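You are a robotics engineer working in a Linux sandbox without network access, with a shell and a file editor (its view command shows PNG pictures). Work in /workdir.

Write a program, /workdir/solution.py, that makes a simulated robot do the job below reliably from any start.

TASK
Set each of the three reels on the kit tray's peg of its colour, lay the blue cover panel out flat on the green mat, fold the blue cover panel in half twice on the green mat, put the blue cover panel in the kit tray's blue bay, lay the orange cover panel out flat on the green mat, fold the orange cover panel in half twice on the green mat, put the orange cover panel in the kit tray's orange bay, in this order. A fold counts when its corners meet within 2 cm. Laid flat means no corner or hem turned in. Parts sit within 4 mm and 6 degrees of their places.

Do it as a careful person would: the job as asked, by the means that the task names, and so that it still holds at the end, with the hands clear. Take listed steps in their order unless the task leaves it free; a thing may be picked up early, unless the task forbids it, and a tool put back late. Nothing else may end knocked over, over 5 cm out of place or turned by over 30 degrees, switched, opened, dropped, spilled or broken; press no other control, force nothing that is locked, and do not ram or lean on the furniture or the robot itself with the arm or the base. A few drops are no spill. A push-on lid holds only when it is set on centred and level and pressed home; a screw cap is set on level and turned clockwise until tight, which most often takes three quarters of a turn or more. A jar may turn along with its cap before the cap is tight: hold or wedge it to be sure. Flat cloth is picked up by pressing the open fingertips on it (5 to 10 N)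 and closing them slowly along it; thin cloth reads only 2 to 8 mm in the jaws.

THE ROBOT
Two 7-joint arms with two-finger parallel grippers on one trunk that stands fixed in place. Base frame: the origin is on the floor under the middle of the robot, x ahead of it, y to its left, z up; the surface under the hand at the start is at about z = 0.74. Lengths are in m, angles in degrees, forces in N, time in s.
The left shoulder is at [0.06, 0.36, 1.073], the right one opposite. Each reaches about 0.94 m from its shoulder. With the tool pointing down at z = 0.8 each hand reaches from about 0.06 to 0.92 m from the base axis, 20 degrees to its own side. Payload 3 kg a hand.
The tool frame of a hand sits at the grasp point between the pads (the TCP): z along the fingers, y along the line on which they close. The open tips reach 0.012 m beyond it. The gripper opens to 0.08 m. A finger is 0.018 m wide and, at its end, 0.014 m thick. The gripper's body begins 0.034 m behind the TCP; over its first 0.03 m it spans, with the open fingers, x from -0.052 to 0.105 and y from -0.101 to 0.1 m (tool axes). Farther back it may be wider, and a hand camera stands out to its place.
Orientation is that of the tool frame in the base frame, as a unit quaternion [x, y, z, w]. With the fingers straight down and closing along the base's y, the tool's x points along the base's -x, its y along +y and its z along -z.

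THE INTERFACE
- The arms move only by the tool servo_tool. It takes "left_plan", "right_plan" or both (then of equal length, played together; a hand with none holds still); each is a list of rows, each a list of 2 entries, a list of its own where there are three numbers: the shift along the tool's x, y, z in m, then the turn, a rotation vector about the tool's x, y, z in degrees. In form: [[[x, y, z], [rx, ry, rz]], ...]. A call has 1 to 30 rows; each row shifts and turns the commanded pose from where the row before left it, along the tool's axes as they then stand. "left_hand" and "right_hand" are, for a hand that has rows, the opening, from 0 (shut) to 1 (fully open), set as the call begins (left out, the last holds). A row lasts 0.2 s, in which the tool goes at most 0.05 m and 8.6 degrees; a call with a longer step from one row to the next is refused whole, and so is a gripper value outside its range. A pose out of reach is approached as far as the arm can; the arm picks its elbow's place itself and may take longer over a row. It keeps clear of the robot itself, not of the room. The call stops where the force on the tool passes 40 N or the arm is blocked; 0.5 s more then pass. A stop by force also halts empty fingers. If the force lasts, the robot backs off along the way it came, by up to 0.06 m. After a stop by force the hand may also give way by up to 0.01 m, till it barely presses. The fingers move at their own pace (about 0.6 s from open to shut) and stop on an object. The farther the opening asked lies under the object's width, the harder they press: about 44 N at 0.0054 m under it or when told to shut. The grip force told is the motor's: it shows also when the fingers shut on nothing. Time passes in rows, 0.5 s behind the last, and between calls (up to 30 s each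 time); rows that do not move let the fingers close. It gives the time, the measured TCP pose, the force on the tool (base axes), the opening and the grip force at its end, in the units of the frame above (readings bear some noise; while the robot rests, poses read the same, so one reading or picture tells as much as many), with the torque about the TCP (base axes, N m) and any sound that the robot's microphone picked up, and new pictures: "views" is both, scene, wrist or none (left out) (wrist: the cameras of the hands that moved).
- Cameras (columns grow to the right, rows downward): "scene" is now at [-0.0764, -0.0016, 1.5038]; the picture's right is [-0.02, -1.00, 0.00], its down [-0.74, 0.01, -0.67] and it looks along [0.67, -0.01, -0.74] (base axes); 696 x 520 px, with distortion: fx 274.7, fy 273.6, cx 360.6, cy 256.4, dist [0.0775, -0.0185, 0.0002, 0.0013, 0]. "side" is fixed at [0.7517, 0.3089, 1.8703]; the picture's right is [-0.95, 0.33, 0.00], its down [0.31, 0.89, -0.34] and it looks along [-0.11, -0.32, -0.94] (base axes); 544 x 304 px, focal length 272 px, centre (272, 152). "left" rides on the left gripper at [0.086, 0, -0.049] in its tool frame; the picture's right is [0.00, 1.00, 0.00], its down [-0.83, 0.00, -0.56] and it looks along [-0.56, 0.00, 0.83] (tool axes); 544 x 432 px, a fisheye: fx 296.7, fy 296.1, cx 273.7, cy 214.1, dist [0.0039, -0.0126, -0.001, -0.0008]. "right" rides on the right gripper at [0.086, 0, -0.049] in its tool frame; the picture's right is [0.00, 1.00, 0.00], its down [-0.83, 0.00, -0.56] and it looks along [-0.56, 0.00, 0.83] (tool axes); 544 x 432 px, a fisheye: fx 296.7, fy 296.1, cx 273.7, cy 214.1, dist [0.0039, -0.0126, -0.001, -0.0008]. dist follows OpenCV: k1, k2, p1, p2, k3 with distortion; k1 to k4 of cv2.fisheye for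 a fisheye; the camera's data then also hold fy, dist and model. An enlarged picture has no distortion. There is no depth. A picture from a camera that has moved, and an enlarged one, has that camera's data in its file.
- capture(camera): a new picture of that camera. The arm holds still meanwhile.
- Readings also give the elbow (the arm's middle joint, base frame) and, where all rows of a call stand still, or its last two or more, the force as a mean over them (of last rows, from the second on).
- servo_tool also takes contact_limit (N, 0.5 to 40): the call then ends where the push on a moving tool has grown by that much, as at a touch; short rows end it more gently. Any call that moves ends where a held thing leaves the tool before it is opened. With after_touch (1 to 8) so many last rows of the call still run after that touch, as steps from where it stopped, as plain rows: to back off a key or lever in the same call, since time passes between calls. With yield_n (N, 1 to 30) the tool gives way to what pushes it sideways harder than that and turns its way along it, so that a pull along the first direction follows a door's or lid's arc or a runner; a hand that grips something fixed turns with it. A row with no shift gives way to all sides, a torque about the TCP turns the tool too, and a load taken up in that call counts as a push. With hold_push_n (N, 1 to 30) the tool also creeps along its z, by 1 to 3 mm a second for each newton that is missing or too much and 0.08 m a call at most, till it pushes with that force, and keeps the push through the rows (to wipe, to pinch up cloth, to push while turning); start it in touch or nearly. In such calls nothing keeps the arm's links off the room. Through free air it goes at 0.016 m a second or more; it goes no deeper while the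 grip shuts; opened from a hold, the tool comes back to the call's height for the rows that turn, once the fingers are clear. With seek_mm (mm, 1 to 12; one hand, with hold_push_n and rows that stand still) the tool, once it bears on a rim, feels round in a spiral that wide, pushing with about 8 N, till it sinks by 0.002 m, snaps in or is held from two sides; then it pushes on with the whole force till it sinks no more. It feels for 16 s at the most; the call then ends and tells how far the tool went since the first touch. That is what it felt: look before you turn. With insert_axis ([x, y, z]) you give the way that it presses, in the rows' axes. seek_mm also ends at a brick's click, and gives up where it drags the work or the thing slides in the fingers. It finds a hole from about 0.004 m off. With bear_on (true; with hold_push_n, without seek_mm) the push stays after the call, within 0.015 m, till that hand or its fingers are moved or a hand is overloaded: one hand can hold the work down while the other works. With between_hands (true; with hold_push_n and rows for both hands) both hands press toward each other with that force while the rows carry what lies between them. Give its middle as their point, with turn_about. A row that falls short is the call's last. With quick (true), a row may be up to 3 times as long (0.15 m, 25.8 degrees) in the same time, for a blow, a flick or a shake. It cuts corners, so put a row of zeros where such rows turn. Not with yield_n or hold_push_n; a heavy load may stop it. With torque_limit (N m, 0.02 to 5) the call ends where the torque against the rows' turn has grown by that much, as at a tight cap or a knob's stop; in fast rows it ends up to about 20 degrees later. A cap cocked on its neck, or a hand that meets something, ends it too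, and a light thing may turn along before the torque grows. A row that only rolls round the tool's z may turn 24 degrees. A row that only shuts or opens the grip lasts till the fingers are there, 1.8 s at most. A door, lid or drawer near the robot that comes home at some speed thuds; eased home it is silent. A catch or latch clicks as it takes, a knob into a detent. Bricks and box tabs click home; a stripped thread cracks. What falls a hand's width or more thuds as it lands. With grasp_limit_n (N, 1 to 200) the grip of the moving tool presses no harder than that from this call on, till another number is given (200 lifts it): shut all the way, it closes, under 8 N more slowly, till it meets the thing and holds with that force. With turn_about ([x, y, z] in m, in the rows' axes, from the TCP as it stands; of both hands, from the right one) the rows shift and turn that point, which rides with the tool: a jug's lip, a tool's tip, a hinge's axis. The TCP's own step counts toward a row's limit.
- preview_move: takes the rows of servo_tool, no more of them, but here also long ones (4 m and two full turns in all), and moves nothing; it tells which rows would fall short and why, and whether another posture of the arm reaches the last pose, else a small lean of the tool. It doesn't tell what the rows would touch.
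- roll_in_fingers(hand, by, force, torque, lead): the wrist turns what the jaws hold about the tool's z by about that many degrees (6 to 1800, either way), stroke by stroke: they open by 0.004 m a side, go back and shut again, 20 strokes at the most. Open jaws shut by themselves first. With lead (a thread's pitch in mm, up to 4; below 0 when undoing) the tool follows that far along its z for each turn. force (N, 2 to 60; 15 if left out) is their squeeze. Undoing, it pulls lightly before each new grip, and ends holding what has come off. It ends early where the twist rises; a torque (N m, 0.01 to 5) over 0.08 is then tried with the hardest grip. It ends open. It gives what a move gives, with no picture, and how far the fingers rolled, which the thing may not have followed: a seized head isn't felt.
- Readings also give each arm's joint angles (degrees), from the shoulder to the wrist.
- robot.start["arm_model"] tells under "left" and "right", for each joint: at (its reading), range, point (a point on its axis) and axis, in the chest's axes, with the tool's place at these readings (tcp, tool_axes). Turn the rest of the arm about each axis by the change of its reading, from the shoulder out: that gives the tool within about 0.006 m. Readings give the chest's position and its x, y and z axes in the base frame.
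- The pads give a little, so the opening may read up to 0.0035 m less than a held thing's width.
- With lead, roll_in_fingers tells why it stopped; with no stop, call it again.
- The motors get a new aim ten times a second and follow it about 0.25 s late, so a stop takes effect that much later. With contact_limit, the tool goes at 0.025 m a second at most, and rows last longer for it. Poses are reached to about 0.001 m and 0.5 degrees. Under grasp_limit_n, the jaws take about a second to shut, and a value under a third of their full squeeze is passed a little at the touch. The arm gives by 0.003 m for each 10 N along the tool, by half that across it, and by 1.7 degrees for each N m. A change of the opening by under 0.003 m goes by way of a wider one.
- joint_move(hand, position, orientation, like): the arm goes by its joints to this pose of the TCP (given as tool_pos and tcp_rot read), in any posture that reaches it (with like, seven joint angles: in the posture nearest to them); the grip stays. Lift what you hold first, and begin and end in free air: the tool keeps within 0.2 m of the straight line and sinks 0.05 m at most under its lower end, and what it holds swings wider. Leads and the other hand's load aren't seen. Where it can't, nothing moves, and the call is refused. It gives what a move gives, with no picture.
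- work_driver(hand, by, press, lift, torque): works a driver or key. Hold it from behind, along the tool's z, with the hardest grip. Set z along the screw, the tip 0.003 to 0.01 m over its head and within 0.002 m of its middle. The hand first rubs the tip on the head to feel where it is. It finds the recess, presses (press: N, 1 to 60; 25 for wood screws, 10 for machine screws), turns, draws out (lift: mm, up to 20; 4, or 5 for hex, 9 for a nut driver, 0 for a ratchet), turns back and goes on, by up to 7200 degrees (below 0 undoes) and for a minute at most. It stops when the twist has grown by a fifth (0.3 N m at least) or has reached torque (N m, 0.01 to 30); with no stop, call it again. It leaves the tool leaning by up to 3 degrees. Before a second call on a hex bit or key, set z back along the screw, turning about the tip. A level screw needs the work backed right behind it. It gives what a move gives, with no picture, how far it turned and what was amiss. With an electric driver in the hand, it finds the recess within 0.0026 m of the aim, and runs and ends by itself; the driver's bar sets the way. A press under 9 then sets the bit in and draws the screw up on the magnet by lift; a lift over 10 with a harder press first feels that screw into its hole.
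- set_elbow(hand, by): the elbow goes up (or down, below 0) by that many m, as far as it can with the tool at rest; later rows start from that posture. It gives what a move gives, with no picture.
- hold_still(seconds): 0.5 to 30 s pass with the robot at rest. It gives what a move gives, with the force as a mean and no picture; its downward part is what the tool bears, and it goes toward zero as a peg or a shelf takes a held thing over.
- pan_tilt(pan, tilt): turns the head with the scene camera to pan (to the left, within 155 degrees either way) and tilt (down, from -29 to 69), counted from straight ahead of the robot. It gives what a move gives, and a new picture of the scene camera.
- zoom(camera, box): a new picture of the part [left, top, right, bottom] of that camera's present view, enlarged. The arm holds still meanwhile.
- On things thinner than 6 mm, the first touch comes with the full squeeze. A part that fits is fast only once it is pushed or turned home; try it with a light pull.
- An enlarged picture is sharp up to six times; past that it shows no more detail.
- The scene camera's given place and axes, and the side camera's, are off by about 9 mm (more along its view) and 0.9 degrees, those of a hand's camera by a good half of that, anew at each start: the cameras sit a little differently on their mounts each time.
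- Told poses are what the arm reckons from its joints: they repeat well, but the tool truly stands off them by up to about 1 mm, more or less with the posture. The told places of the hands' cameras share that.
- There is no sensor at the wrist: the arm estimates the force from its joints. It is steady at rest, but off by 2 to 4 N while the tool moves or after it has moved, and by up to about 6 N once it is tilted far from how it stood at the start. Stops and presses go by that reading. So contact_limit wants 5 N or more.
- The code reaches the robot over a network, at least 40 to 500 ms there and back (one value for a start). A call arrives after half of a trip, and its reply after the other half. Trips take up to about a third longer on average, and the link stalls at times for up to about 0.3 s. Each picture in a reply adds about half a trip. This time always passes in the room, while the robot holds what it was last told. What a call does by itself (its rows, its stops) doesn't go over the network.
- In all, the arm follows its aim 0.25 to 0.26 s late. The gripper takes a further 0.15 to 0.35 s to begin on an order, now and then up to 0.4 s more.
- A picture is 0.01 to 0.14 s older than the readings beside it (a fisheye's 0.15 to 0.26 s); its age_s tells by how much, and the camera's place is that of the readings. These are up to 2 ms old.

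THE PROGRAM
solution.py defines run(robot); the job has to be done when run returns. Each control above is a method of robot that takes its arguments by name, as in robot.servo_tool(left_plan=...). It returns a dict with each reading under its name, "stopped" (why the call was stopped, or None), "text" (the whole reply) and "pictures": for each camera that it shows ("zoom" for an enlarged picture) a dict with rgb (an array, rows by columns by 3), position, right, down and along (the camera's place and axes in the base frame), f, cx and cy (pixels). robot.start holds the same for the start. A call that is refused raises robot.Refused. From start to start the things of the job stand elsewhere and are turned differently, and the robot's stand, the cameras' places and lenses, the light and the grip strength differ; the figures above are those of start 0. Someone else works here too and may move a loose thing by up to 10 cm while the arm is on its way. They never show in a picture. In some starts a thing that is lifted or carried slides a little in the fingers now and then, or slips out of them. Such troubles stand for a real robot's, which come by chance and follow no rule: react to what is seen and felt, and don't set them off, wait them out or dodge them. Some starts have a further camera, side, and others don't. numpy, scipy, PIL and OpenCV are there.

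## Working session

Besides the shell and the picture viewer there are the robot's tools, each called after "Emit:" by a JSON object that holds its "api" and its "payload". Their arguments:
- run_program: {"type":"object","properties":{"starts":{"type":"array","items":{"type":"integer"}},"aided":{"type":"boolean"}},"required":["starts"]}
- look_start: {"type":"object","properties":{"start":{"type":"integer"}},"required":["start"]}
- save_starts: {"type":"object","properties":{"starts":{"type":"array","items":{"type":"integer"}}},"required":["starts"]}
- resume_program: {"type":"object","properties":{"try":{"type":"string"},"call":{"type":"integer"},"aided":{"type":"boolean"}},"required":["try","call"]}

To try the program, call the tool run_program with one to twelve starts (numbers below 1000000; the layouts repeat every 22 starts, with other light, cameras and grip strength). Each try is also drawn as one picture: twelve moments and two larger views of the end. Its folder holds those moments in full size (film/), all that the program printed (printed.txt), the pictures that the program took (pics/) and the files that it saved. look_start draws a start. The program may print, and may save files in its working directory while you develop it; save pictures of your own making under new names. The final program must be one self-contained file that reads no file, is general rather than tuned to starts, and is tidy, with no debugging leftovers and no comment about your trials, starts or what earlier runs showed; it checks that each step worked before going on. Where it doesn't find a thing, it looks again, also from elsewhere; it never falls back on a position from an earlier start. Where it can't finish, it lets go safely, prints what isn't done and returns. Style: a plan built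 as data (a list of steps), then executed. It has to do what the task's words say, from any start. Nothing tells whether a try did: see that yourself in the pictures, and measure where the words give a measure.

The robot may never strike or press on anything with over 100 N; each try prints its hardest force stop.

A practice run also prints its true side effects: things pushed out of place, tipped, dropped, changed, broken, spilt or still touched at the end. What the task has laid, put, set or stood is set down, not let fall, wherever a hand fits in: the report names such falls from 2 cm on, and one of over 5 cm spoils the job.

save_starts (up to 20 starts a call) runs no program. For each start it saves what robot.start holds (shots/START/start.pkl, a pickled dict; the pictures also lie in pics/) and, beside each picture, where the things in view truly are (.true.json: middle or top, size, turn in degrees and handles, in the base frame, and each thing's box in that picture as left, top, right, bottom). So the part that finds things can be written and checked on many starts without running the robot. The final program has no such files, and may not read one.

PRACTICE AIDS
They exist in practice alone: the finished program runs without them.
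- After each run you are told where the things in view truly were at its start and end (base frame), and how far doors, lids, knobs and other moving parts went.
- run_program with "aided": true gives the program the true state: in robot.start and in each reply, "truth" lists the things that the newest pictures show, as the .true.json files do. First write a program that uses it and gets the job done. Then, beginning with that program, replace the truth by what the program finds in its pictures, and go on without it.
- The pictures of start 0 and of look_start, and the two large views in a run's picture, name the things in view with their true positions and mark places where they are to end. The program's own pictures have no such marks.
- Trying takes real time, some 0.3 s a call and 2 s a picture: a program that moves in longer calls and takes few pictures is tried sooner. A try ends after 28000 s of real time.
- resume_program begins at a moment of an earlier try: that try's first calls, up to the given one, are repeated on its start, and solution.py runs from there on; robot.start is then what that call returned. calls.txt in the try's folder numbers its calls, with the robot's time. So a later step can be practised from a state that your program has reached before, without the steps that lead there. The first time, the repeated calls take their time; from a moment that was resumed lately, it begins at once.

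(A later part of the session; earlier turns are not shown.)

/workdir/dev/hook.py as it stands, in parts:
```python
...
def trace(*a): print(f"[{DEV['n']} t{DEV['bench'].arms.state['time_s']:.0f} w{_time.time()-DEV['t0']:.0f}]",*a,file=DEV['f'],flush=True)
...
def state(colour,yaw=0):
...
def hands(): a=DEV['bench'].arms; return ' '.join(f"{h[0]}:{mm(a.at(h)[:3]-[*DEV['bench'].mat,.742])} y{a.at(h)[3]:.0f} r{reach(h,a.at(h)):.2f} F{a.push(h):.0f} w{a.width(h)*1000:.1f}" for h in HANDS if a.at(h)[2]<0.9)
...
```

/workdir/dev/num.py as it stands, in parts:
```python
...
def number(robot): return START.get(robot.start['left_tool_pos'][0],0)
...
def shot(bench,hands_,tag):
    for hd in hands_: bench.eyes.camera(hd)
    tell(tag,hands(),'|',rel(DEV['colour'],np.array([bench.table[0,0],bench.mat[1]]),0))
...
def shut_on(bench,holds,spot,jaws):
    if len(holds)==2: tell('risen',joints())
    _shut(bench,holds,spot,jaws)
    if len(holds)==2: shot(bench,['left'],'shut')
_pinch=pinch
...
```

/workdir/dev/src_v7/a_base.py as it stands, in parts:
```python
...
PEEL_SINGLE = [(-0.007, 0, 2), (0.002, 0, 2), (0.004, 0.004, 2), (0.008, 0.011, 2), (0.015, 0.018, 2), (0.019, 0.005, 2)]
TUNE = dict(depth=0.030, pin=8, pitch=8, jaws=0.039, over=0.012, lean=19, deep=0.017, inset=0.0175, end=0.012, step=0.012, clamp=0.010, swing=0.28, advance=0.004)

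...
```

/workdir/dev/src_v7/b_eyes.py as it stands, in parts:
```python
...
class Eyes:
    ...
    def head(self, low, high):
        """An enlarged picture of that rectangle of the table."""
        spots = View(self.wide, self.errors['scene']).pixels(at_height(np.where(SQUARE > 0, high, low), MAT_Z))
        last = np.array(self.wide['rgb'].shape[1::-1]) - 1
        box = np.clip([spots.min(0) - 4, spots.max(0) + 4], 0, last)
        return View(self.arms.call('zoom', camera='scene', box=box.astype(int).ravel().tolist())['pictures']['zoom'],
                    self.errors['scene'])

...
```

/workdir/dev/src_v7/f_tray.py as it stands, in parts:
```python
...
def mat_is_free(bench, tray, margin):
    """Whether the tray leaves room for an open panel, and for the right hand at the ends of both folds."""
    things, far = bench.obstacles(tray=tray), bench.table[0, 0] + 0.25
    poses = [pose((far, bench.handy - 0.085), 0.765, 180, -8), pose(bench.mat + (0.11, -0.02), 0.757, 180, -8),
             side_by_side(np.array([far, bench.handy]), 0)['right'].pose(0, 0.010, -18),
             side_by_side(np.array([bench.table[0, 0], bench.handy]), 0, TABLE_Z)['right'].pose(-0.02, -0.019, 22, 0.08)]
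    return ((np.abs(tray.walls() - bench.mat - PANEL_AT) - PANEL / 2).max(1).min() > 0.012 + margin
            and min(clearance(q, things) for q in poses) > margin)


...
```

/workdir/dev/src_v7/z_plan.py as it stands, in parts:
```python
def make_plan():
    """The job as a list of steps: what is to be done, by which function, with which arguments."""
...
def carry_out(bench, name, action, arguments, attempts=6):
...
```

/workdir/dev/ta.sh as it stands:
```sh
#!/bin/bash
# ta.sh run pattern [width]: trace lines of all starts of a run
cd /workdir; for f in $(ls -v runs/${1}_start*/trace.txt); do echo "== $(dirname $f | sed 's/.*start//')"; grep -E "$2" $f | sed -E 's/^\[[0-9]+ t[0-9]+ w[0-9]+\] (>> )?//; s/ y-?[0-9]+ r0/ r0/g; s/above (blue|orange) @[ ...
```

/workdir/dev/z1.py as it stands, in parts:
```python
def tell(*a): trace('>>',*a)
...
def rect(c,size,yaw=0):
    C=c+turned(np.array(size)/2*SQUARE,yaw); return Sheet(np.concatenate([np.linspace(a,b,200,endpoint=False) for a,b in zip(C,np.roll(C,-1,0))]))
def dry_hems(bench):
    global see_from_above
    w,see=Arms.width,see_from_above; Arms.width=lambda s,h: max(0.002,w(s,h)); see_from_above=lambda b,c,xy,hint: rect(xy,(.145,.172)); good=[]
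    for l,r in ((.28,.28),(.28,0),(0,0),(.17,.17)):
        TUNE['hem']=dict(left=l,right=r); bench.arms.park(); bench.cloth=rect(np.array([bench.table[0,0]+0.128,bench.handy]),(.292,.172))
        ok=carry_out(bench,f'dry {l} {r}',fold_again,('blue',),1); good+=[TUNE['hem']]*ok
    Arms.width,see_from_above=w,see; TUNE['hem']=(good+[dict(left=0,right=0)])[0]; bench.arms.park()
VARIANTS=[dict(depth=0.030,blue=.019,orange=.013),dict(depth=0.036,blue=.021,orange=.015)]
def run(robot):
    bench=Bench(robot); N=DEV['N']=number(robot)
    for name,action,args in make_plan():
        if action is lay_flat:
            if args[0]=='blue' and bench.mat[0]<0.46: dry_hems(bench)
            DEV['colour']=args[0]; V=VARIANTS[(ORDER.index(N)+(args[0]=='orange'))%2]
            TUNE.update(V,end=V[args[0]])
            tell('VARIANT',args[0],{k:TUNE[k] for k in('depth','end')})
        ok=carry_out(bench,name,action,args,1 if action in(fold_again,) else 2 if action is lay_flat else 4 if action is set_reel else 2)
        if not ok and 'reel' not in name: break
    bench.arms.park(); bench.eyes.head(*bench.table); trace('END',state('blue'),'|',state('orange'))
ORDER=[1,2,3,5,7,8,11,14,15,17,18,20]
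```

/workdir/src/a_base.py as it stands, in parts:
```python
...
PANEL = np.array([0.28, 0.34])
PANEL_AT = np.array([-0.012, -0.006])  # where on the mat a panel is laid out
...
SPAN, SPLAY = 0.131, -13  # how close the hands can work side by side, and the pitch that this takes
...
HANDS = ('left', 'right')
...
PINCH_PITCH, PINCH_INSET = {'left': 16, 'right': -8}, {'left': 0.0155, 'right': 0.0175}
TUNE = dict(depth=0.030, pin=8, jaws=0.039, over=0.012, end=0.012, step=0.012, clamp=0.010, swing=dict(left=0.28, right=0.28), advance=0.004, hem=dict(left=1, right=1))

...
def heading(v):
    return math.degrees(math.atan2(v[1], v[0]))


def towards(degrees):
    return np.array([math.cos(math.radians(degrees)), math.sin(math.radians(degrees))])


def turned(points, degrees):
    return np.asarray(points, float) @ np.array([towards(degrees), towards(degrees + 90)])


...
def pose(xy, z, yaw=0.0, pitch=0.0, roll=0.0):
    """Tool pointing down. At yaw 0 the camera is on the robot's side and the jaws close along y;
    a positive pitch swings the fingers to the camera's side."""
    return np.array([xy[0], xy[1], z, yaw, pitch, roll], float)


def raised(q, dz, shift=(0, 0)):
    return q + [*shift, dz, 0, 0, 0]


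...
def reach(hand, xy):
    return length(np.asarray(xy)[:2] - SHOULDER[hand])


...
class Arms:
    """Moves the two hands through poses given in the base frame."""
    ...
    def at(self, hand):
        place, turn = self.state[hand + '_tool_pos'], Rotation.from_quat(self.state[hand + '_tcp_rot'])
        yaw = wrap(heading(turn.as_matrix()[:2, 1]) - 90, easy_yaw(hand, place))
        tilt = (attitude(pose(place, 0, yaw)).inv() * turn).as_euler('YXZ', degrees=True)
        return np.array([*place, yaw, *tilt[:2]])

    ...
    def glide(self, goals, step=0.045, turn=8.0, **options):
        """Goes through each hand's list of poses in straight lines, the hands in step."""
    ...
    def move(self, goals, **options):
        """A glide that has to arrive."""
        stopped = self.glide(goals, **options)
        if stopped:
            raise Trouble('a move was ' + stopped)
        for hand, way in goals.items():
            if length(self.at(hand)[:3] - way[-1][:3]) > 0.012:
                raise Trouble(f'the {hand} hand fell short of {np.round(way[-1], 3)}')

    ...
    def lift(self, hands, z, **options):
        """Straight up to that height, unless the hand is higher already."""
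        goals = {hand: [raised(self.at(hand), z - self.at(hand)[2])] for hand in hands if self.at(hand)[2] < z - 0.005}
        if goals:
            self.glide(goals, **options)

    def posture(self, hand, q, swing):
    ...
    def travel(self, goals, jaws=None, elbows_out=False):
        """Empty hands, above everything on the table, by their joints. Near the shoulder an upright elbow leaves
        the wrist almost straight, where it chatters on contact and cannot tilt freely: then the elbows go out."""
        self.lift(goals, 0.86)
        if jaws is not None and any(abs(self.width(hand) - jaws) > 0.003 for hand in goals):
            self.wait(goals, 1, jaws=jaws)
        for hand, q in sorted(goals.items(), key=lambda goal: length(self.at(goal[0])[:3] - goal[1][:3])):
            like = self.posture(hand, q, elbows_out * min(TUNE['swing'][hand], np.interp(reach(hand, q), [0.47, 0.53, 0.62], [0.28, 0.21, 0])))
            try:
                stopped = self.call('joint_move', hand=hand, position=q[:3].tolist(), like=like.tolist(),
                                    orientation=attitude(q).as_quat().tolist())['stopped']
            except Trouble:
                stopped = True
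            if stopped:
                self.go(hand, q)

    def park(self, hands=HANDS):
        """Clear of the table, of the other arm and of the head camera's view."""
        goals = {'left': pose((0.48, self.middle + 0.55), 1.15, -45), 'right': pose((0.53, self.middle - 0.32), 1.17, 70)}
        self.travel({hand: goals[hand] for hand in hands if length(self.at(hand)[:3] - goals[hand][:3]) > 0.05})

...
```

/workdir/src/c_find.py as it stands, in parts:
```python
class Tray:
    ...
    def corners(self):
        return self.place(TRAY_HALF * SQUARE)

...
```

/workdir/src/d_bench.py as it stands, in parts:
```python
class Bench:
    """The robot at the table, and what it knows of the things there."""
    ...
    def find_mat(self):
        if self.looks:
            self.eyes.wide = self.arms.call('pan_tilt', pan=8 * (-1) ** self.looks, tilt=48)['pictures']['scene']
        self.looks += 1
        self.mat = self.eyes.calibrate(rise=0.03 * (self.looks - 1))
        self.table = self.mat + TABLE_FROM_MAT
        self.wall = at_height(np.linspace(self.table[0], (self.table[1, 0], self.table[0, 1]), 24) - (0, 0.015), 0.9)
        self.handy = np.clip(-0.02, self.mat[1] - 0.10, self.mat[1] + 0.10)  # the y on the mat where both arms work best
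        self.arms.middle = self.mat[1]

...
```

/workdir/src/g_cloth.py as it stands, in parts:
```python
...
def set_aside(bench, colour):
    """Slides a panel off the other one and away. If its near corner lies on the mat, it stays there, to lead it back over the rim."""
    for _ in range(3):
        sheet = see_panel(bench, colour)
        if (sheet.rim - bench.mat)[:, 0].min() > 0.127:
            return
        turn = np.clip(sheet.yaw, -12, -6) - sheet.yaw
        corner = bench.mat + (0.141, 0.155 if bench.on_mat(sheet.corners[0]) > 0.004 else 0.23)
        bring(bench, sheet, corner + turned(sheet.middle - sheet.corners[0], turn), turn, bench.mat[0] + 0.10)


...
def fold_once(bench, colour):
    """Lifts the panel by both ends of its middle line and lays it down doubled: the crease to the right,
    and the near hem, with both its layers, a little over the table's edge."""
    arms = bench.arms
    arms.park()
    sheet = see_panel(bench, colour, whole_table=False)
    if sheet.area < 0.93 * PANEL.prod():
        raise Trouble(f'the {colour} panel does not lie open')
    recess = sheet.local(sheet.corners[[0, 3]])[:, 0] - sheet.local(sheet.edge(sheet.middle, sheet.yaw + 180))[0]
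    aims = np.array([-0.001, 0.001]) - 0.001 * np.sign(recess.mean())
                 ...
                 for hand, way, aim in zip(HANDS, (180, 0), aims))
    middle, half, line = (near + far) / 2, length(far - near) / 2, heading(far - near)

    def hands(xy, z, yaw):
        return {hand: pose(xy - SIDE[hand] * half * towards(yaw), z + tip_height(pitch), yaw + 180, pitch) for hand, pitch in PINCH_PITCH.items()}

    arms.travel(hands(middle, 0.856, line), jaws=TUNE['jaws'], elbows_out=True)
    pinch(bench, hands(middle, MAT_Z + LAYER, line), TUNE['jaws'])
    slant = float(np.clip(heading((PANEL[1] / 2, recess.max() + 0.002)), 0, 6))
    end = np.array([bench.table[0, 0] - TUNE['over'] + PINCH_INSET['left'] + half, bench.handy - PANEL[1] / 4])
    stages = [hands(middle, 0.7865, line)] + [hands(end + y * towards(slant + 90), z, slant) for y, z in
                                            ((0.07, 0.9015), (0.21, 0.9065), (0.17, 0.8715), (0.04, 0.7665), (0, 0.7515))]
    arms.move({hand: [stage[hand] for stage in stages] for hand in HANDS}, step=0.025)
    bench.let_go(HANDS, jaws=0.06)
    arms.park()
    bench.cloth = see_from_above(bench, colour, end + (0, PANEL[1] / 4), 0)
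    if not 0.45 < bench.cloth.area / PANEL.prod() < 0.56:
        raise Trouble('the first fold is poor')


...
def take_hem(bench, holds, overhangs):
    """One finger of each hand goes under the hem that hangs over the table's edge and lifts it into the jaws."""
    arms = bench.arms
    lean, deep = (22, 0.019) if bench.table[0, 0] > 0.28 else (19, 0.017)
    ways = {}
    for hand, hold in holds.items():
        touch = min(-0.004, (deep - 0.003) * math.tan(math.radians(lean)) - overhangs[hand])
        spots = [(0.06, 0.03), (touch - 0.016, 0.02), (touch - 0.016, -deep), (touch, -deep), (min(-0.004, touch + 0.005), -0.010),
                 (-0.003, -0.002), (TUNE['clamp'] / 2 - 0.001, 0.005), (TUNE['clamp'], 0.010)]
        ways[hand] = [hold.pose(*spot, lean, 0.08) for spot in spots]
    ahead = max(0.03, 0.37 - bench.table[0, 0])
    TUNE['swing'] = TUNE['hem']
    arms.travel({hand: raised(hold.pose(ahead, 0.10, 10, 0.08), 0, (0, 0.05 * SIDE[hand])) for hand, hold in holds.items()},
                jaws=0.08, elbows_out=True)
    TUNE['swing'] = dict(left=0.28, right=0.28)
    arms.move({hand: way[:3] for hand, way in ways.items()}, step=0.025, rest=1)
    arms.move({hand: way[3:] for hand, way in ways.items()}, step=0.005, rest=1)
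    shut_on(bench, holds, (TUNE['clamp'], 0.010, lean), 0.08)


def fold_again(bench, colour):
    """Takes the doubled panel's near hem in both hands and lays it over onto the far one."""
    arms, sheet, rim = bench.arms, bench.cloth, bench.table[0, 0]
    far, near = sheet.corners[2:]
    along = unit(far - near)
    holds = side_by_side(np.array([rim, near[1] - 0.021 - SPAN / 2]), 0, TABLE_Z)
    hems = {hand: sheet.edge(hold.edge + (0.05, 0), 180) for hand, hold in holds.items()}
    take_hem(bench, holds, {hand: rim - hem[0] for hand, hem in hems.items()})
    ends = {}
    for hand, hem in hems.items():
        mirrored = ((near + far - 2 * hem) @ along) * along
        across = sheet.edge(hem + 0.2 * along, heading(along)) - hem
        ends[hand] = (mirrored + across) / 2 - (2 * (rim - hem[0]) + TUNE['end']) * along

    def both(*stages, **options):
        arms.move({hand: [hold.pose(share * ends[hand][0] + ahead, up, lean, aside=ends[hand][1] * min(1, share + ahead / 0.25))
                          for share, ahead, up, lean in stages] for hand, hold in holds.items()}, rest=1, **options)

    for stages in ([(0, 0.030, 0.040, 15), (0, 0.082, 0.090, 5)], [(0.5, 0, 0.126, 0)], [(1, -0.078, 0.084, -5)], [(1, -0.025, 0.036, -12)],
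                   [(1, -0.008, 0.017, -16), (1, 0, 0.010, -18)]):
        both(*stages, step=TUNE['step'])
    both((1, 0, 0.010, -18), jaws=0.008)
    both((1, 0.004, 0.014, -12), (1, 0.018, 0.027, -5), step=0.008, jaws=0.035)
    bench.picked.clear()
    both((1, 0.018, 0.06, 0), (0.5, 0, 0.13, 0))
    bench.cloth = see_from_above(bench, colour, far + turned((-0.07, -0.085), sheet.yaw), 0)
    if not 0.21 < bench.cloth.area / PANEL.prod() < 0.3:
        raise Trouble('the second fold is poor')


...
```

```bash
cd /workdir; cat dev/sheet.py; ls runs/077_start5/*.png | tail -8; ls runs/077_start14/my*.png | tail -42 | tr '\n' ' ' | sed 's/runs.077_start14.//g'; tail -12 runs/077_start5/trace.txt | cut -c1-200
```

```text
import sys,cv2,numpy as np,glob
# usage: sheet.py out cols width files...
out,cols,W=sys.argv[1],int(sys.argv[2]),int(sys.argv[3])
ims=[]
for f in sys.argv[4:]:
    im=cv2.imread(f); h,w=im.shape[:2]
    im=cv2.resize(im,(W,int(h*W/w)),interpolation=cv2.INTER_AREA)
    t=f.split('/')[1].split('start')[-1]+':'+f.split('/')[-1][:-4]
    cv2.putText(im,t,(4,14),0,0.5,(0,0,0),3);cv2.putText(im,t,(4,14),0,0.5,(0,255,255),1)
    ims.append(im)
rows=[]
for i in range(0,len(ims),cols):
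    r=ims[i:i+cols]; H=max(x.shape[0] for x in r)
    r=[np.pad(x,((0,H-x.shape[0]),(0,0),(0,0))) for x in r]+[np.zeros((H,W,3),np.uint8)]*(cols-len(r))
    rows.append(np.hstack(r))
cv2.imwrite(out,np.vstack(rows))
runs/077_start5/my_128_see_panel.png
runs/077_start5/my_129_see_panel.png
runs/077_start5/my_130_see_panel.png
runs/077_start5/my_139_pinch.png
runs/077_start5/my_147_see_from_above.png
runs/077_start5/my_158_shot.png
runs/077_start5/my_170_see_from_above.png
runs/077_start5/my_172_run.png
my_117_see_panel.png my_118_see_panel.png my_119_see_panel.png my_129_pinch.png my_137_see_from_above.png my_148_shot.png my_160_see_from_above.png my_162_overview.png my_164_see_from_above.png my_174__pinned.png my_179__rolled.png my_184__rolled.png my_186__scooped.png my_189__mv2.png my_191__mv2.png my_200_see_from_above.png my_202_overview.png my_205_shift_tray.png my_215_overview.png my_216_see_panel.png my_225_see_panel.png my_234_see_panel.png my_242_see_panel.png my_243_see_panel.png my_244_see_panel.png my_254_pinch.png my_262_see_from_above.png my_273_shot.png my_285_see_from_above.png my_287_overview.png my_289_see_from_above.png my_299__pinned.png my_304__rolled.png my_309__rolled.png my_311__scooped.png my_314__mv2.png my_316__mv2.png my_325_see_from_above.png my_327_overview.png my_330_shift_tray.png my_339_overview.png my_340_run.png [149 t253 w383] jm r [-67, 36, 78, 154, -81, 24, -6] [0.2141, -0.513, 1.3171] err 1,-0,0
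[150 t256 w386] jm l [-55, 56, 80, 147, -90, 44, 4] [0.28, 0.5361, 1.238] err 1,0,-0
[152 t263 w400] >> risen l[-34,59,66,143,-121,48,30] r[-41,46,61,149,-126,36,34]
[158 t269 w422] >> shut l:-186,66,22 y-91 r0.44 F2 w7.4 r:-186,-69,22 y91 r0.39 F-0 w1.9 | -4,78,41 1,73,23 258,90,0 255,83,3
[158 t269 w422] >> overhangs 18,11
[167 t288 w498] jm l [-20, -20, -1, 128, 0, 72, -65] [0.0292, 0.35, 1.398] err 0,-0,-0
[169 t292 w508] jm r [43, 30, 1, 94, -19, 75, -38] [0.228, -0.2021, 1.3051] err -0,-0,0
[170 t292 w510] see_from_above TROUBLE the blue panel is not to be seen 
[170 t292 w510] fold_again TROUBLE the blue panel is not to be seen 
[170 t292 w510] == fold the blue panel in half again False elbow-wall 0.14 elbowz 1.15
[171 t295 w513] jm r [1, -16, 0, 122, 0, 75, -69] [0.05, -0.3611, 1.3992] err 0,0,-0
[172 t295 w514] END F open 0.16 -79,599,79 -60,544,412 14,579,177 -113,531,-2 top412 | F open 1.0 414,169,-2 475,505,-2 198,562,-1 139,227,-2 top0
```

```bash
cd /workdir; rm -f dev/s.png; R=runs/077_start; python dev/sheet.py dev/s.png 4 480 ${R}14/my_164_see_from_above.png ${R}14/my_174__pinned.png ${R}14/my_184__rolled.png ${R}14/my_186__scooped.png ${R}14/my_189__mv2.png ${R}14/my_191__mv2.png ${R}14/my_200_see_from_above.png ${R}5/my_158_shot.png ${R}15/my_181_see_from_above.png ${R}20/my_339__scooped.png ${R}20/my_342__mv2.png ${R}20/my_344__mv2.png 2>&1 | tail -1; ls ${R}15/my_1[78]* ${R}20/my_3[2-5]*
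```

```text
AttributeError: 'NoneType' object has no attribute 'shape'
runs/077_start15/my_178_see_from_above.png
runs/077_start15/my_180_overview.png
runs/077_start15/my_182_see_from_above.png
runs/077_start20/my_327__pinned.png
runs/077_start20/my_332__rolled.png
runs/077_start20/my_337__rolled.png
runs/077_start20/my_339__scooped.png
runs/077_start20/my_342__mv2.png
runs/077_start20/my_344__mv2.png
runs/077_start20/my_353_see_from_above.png
runs/077_start20/my_355_overview.png
runs/077_start20/my_358_shift_tray.png
```

View /workdir/dev/s.png

```text
The path /workdir/dev/s.png does not exist. Please provide a valid path.
```

```bash
cd /workdir; rm -f dev/s.png; R=runs/077_start; python dev/sheet.py dev/s.png 4 480 ${R}14/my_164_see_from_above.png ${R}14/my_174__pinned.png ${R}14/my_184__rolled.png ${R}14/my_186__scooped.png ${R}14/my_189__mv2.png ${R}14/my_191__mv2.png ${R}14/my_200_see_from_above.png ${R}5/my_158_shot.png ${R}15/my_182_see_from_above.png ${R}20/my_339__scooped.png ${R}20/my_342__mv2.png ${R}20/my_344__mv2.png 2>&1 | tail -1
```

```text
(no output)
```

View /workdir/dev/s.png

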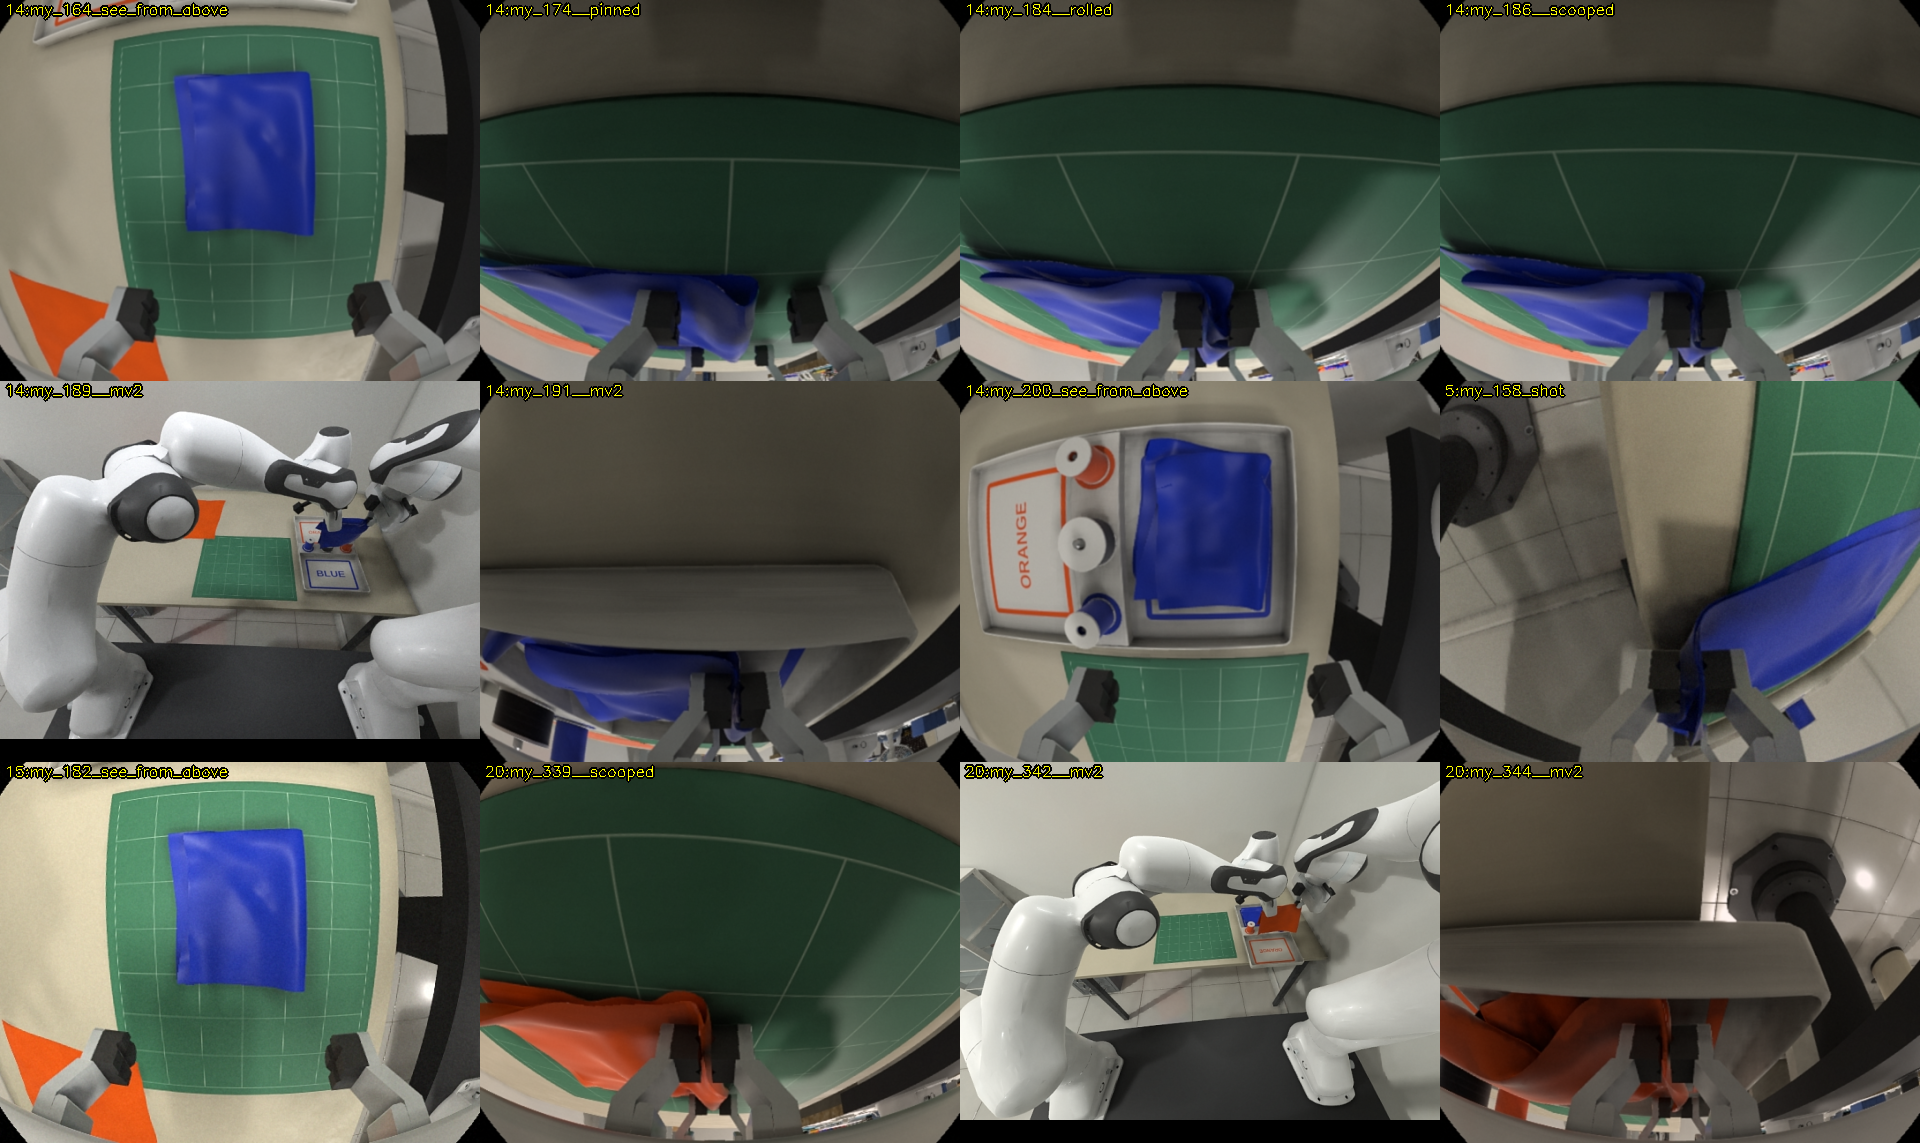

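```bash
cd /workdir; dev/ta.sh 077 'gather|fold1|pinch l' 110 | sed -E 's/pinch l:([-0-9,]+) r0.([0-9]+) F-?[0-9]+ (w[0-9.]+) r:([-0-9,]+) r0.[0-9]+ F-?[0-9]+ (w[0-9.]+)/P \1 \3 \5/' | tr '\n' ' ' | sed 's/==/\n==/g; s/gather //g; s/fold1 //g'; echo; dev/ta.sh 077 '>> shut' 140 | sed -E 's/shut l:[-0-9,]+ r0.[0-9]+ F-?[0-9]+ (w[0-9.]+) r:[-0-9,]+ r0.[0-9]+ F-?[0-9]+ (w[0-9.]+)/\1 \2/' | grep -v '| *$' | tr '\n' ';' | sed 's/==/\n==/g'; grep -E '^\[[0-9]+ t[0-9]+ w[0-9]+\] ==' runs/077_start14/trace.txt | cut -c1-60
```

```text
== 1 P -131,-4,15 w1.8 w1.8 -2,-17 0,15 1,17 -1,-13 top 14 near -6,12 far -4,-1 ang 2.1 top13 P -149,-7,15 w1.8 w1.8 4,20 -1,-14 -2,-18 3,13 top 15 near -6,5 far -6,-3 ang 6.5 top15 
== 2 P -124,3,15 w2.0 w2.0 -1,-13 0,17 1,17 1,-13 top 15 near -6,7 far -5,0 ang 0.8 top12 
== 3 P -129,11,16 w1.8 w1.8 -3,-18 1,15 2,16 -1,-14 top 15 near -7,6 far -7,1 ang 1.0 top12 P -153,-9,15 w1.8 w1.8 1,13 0,-15 -1,-18 -1,11 top 14 near -6,4 far -6,-2 ang 6.3 top16 
== 5 P -131,-4,15 w1.9 w5.6 -3,-17 6,15 6,26 -1,-11 top 19 near -4,7 far -3,-8 ang 1.8 top14 
== 7 P -132,-5,15 w1.8 w1.8 -2,-15 0,16 1,18 -1,-12 top 14 
== 8 P -125,-1,15 w1.7 w2.0 -2,-14 2,13 2,16 0,-13 top 15 near -7,5 far -7,0 ang 0.6 top13 P -149,-0,15 w1.7 w1.8 2,16 0,-16 0,-18 1,12 top 14 near -7,3 far -7,-3 ang 6.5 top15 
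== 11 P -135,-8,15 w1.7 w1.7 0,-12 -1,15 1,17 1,-13 top 15 near -7,6 far -7,-1 ang 1.2 top13 P -154,-10,15 w1.7 w2.0 1,16 -1,-13 -2,-17 -2,14 top 16 near -5,6 far -6,-2 ang 7.4 top16 
== 14 P -135,-4,16 w1.8 w1.8 -4,-21 2,12 3,15 -3,-12 top 14 near -6,6 far -5,0 ang 0.0 top13 P -152,-9,15 w1.8 w1.8 2,16 2,-16 0,-16 2,11 top 16 near -6,6 far -5,-2 ang 6.5 top16 
== 15 P -128,-4,15 w1.7 w1.7 0,-14 -2,15 1,16 2,-14 top 14 near -7,6 far -7,0 ang 0.6 top13 P -151,-7,15 w1.7 w1.7 3,20 0,-16 -1,-17 1,13 top 15 near -6,4 far -6,-2 ang 6.3 top15 
== 17 P -134,-7,16 w2.0 w2.0 -2,-16 1,13 1,15 0,-14 top 15 near -7,6 far -5,0 ang 0.4 top13 P -143,-10,16 w2.0 w2.0 3,16 0,-17 -2,-18 1,11 top 16 near -6,4 far -7,-2 ang 6.3 top16 
== 18 P -129,-5,15 w1.6 w1.6 -2,-15 0,14 0,17 0,-13 top 14 near -6,8 far -5,0 ang 1.2 top13 P -137,-18,15 w1.6 w1.6 1,15 1,-16 -1,-16 -9,10 top 16 near -11,26 far -4,-2 ang 11.4 top16 
== 20 P -127,-5,15 w2.0 w1.8 -3,-18 -1,15 0,16 -2,-14 top 14 near -6,5 far -7,-1 ang 0.6 top13 P -152,-9,15 w1.8 w1.8 0,12 0,-16 -1,-17 0,12 top 15 near -7,4 far -6,-2 ang 5.9 top15 

== 1;w2.0 w2.0 | -25,500,-37 -15,161,-26 252,165,0 237,506,0;w2.0 w2.0 | -25,500,-37 -15,161,-26 252,165,0 237,506,0;w2.0 w2.0 | -24,499,-38 -16,161,-23 252,165,0 236,506,0;w2.0 w2.0 | -24,499,-38 -15,161,-24 252,165,0 236,506,0;w2.1 w1.8 | -8,161,46 7,151,15 252,174,1 247,174,4;w2.1 w1.8 | 262,184,0 249,185,0 0,149,37 4,150,26;
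== 2;w2.0 w2.0 | -31,498,-47 -14,160,-7 266,186,2 223,525,-1;w2.0 w2.0 | -31,498,-47 -14,160,-7 266,186,2 223,525,-1;w2.0 w2.0 | -31,498,-47 -14,160,-7 266,186,2 223,525,-1;w2.0 w2.0 | -31,498,-47 -14,160,-7 266,186,2 223,525,-1;w2.0 w2.0 | -1,-14,38 2,-23,28 263,-17,0 253,-15,1;
== 3;w2.1 w1.8 | -1,82,39 3,77,28 264,83,0 254,85,2;w1.8 w1.8 | 266,101,0 260,97,2 -0,66,34 4,67,25;
== 5;w7.4 w1.9 | -4,78,41 1,73,23 258,90,0 255,83,3;
== 7;w2.0 w2.0 | -26,502,-40 -18,162,-10 262,178,1 232,518,-1;w2.0 w2.0 | -26,502,-40 -18,162,-10 262,178,1 232,518,-1;w2.0 w2.0 | -26,502,-40 -18,162,-10 262,178,1 232,518,-1;w2.0 w2.0 | -26,502,-40 -18,162,-10 262,178,1 232,518,-1;
== 8;w2.0 w2.0 | -2,83,37 2,78,28 264,85,0 254,85,2;w2.0 w1.8 | 266,102,0 258,98,3 0,64,34 3,66,25;
== 11;w2.0 w2.0 | -4,30,44 10,14,8 253,40,0 244,43,2;w2.0 w1.7 | 260,51,0 247,51,3 -2,13,38 2,10,28;
== 14;w2.1 w1.8 | -2,35,38 2,31,26 264,32,0 254,34,5;w1.8 w1.8 | 266,48,0 257,44,3 0,19,35 3,15,26;
== 15;w2.0 w1.9 | -3,33,38 2,28,26 264,35,0 251,39,1;w2.0 w1.9 | 261,52,0 249,51,2 -3,15,37 1,16,28;
== 17;w2.0 w2.0 | -3,34,39 2,29,28 262,34,0 252,37,3;w2.0 w1.7 | 262,50,1 247,50,2 -3,13,37 1,15,28;
== 18;w2.2 w1.9 | -5,128,41 2,126,28 254,138,0 250,138,1;w1.9 w1.9 | 251,151,0 248,148,1 -4,117,41 3,95,26;
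== 20;w2.0 w2.0 | -4,32,42 3,27,28 265,35,0 249,40,4;w2.0 w2.0 | 266,48,0 257,43,2 -1,15,36 3,17,26;[11 t22 w24] == find the mat True elbow-wall 0.00 elbowz 0.0
[26 t50 w60] == set reel 1 of 3 on its peg True elbow-wall 0
[42 t78 w100] == set reel 2 of 3 on its peg True elbow-wall 
[66 t123 w153] == set reel 3 of 3 on its peg True elbow-wall
[81 t156 w216] == make room for the blue panel True elbow-wa
[118 t230 w330] == lay the blue panel out flat on the mat Tr
[137 t275 w410] == fold the blue panel in half True elbow-wa
[160 t328 w543] == fold the blue panel in half again True el
[162 t331 w547] == bring the blue bay within reach True elbo
[200 t399 w817] == put the blue panel in its bay True elbow-
[215 t433 w898] == make room for the orange panel True elbow
[243 t492 w991] == lay the orange panel out flat on the mat 
[262 t538 w1077] == fold the orange panel in half True elbow
[285 t590 w1214] == fold the orange panel in half again True
[287 t594 w1218] == bring the orange bay within reach True e
[325 t664 w1446] == put the orange panel in its bay True elb
[339 t690 w1481] == put the tray back True elbow-wall 0.24 e
```

```bash
cd /workdir; cat > dev/ed.py <<'E'
def sub(f,a,b,n=1):
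    s=open(f).read(); assert s.count(a)>=1,(f,a); open(f,'w').write(s.replace(a,b) if n==0 else s.replace(a,b,n))
A='src/a_base.py'; B='src/b_eyes.py'; G='src/g_cloth.py'; E='src/e_reels.py'; D='src/d_bench.py'; C='src/c_find.py'; F='src/f_tray.py'; Z='src/z_plan.py'
E
python - <<'E'
exec(open('dev/ed.py').read())
sub(G,"lays it down doubled: the crease to the right,","lays it down doubled: the crease to the left,")
sub(G,"slant = float(np.clip(heading((PANEL[1] / 2, recess.max() + 0.002)), 0, 6))","slant = -float(np.clip(heading((PANEL[1] / 2, recess.max() + 0.002)), 0, 6))")
sub(G,"bench.handy - PANEL[1] / 4])","bench.handy + PANEL[1] / 4])")
sub(G,"hands(end + y * towards(slant + 90), z, slant)","hands(end + y * towards(slant - 90), z, slant)")
sub(G,"end + (0, PANEL[1] / 4), 0)","end - (0, PANEL[1] / 4), 0)")
sub(G,"    arms.move({hand: [stage[hand] for stage in stages] for hand in HANDS}, step=0.025)","    arms.lift(HANDS, 0.775)\n    arms.move({hand: [stage[hand] for stage in stages] for hand in HANDS}, step=0.025)")
sub(G,"    far, near = sheet.corners[2:]\n","    near, far = sheet.corners[:2]\n")
sub(G,"near[1] - 0.021 - SPAN / 2","near[1] + 0.021 + SPAN / 2")
sub(G,"far + turned((-0.07, -0.085), sheet.yaw)","far + turned((-0.07, 0.085), sheet.yaw)")
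sub(G,"    TUNE['swing'] = TUNE['hem']\n","")
sub(G,"    TUNE['swing'] = dict(left=0.28, right=0.28)\n","")
sub(A,"min(TUNE['swing'][hand], np.interp(reach(hand, q), [0.47, 0.53, 0.62], [0.28, 0.21, 0]))","np.interp(reach(hand, q), [0.47, 0.53, 0.62], [0.28, 0.21, 0])")
sub(A,"swing=dict(left=0.28, right=0.28), advance=0.004, hem=dict(left=1, right=1))","advance=0.004)")
sub(D,"np.clip(-0.02, self.mat[1] - 0.10, self.mat[1] + 0.10)","np.clip(0, self.mat[1] - 0.03, self.mat[1] + 0.10)")
sub(F,"poses = [pose((far, bench.handy - 0.085), 0.765, 180, -8), pose(bench.mat","poses = [pose(bench.mat")
sub(F,"for the right hand at the ends of both folds","for the right hand in both folds")
sub(A,"""            self.glide(goals, **options)

    def posture""","""            self.glide(goals, **options)

    def posture""")
s=open(A).read()
s=s.replace('''        goals = {hand: [raised(self.at(hand), z - self.at(hand)[2])] for hand in hands if self.at(hand)[2] < z - 0.005}
        if goals:
            self.glide(goals, **options)
''','''        for _ in range(3):
            goals = {hand: [raised(self.at(hand), z - self.at(hand)[2])] for hand in hands if self.at(hand)[2] < z - 0.005}
            if not goals or not self.glide(goals, **options):
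                break
''')
open(A,'w').write(s)
sub(G,"arms.lift(HANDS, 0.775)","arms.lift(HANDS, 0.78, step=0.025)")
s=open('dev/z1.py').read()
a=s.index('def dry_hems'); 
s=s[:a]+'''def dry_hems(bench):
    global see_from_above,see_panel,pinch
    keep=Arms.width,see_from_above,see_panel,pinch; Arms.width=lambda s,h: max(0.002,keep[0](s,h)); good=[]
    see_panel=lambda b,*a,**k: rect(b.mat+PANEL_AT,PANEL); pinch=lambda b,t,j: b.arms.move({h:[raised(q,.01)] for h,q in t.items()},jaws=0)
    for handy in (0.035,0.05,0.02):
        bench.handy=handy; sizes=[(.292,.172),(.145,.172)]
        see_from_above=lambda b,c,xy,hint: rect(np.array([b.table[0,0]+0.128,b.handy]),sizes.pop(0))
        ok=carry_out(bench,f'dry1 {handy}',fold_once,('blue',),1) and carry_out(bench,f'dry2 {handy}',fold_again,('blue',),1); good+=[handy]*ok
    Arms.width,see_from_above,see_panel,pinch=keep; bench.handy=(good+[0.035])[0]; bench.arms.park()
VARIANTS=[dict(depth=0.036,blue=.012,orange=.007),dict(depth=0.041,blue=.012,orange=.007)]
def run(robot):
    bench=Bench(robot); N=DEV['N']=number(robot)
    for name,action,args in make_plan():
        if action is lay_flat:
            if args[0]=='blue' and bench.mat[1]>0.05: dry_hems(bench)
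            DEV['colour']=args[0]; V=VARIANTS[(ORDER.index(N)+(args[0]=='orange'))%2]
            TUNE.update(V,end=V[args[0]])
            tell('VARIANT',args[0],{k:TUNE[k] for k in('depth','end')})
        ok=carry_out(bench,name,action,args,1 if action in(fold_again,) else 2 if action is lay_flat else 4 if action is set_reel else 2)
        if not ok and 'reel' not in name: break
    bench.arms.park(); bench.eyes.head(*bench.table); trace('END',state('blue'),'|',state('orange'))
ORDER=[0,2,4,5,6,7,9,10,12,13,16,19]
'''
s=s.replace("shot(bench,['left'],'shut')","shot(bench,['right'],'shut')")
open('dev/z1.py','w').write(s)
sub('dev/num.py',"shot(bench,['left'],'shut')","shot(bench,['right'],'shut')")
E
grep -n "corners\[2\|corners\[:2\|handy" src/*.py dev/mock.py; dev/build.sh; timeout 500 python dev/mock.py 1 2 10 2>&1 | tail -9; dev/build.sh dev/hook.py dev/num.py dev/z1.py; python -c "import ast;ast.parse(open('solution.py').read())"
```

```text
src/c_find.py:153:        diagonals = np.linalg.norm(self.corners[:2] - self.corners[2:], axis=1)
src/d_bench.py:9:        self.mat = self.table = self.wall = self.handy = self.tray = self.tray_home = None
src/d_bench.py:24:        self.handy = np.clip(0, self.mat[1] - 0.03, self.mat[1] + 0.10)  # the y on the mat where both arms work best
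src/f_tray.py:32:    crease = np.array([bench.table[0, 0] + 0.125, bench.handy])
src/f_tray.py:43:             side_by_side(np.array([far, bench.handy]), 0)['right'].pose(0, 0.010, -18),
src/f_tray.py:44:             side_by_side(np.array([bench.table[0, 0], bench.handy]), 0, TABLE_Z)['right'].pose(-0.02, -0.019, 22, 0.08)]
src/g_cloth.py:172:    end = np.array([bench.table[0, 0] - TUNE['over'] + PINCH_INSET['left'] + half, bench.handy + PANEL[1] / 4])
src/g_cloth.py:231:    near, far = sheet.corners[:2]
1320 solution.py
1 mat [ 44.  -13.5] tray [ 13. -23.] -99 [clear 1 [ 14 -36] -99] [near 1 [  8 -25] -90] l0.42-0.77/22 r0.32-0.46/63
    [clear 1 [  8 -33] 90] [near 1 [  8 -25] 90] l0.42-0.77/22 r0.32-0.46/63
    [back 1 [ 13 -23] -99] 5.4s
2 mat [44.   6.5] tray [ 12. -39.] 68 [clear 2 [ 12 -38] -71] [near 0 [ 12 -38] -71] l0.38-0.73/39 r0.39-0.52/76
    [clear 2 [ 12 -38] 82] [near 0 [ 12 -38] 82] l0.38-0.75/12 r0.32-0.49/39
    [back 1 [ 12 -39] 68] 1.0s
10 mat [59.  -8.5] tray [ 10. -29.] 91 [clear 3 [ 16 -39] -109] [near 1 [  0 -25] -90] l0.53-0.77/17 r0.37-0.60/52
    [clear 1 [  0 -33] 90] [near 1 [ -2 -26] 90] l0.53-0.77/17 r0.35-0.60/54
    [back 1 [ 10 -29] 91] 5.8s
1475 solution.py
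```

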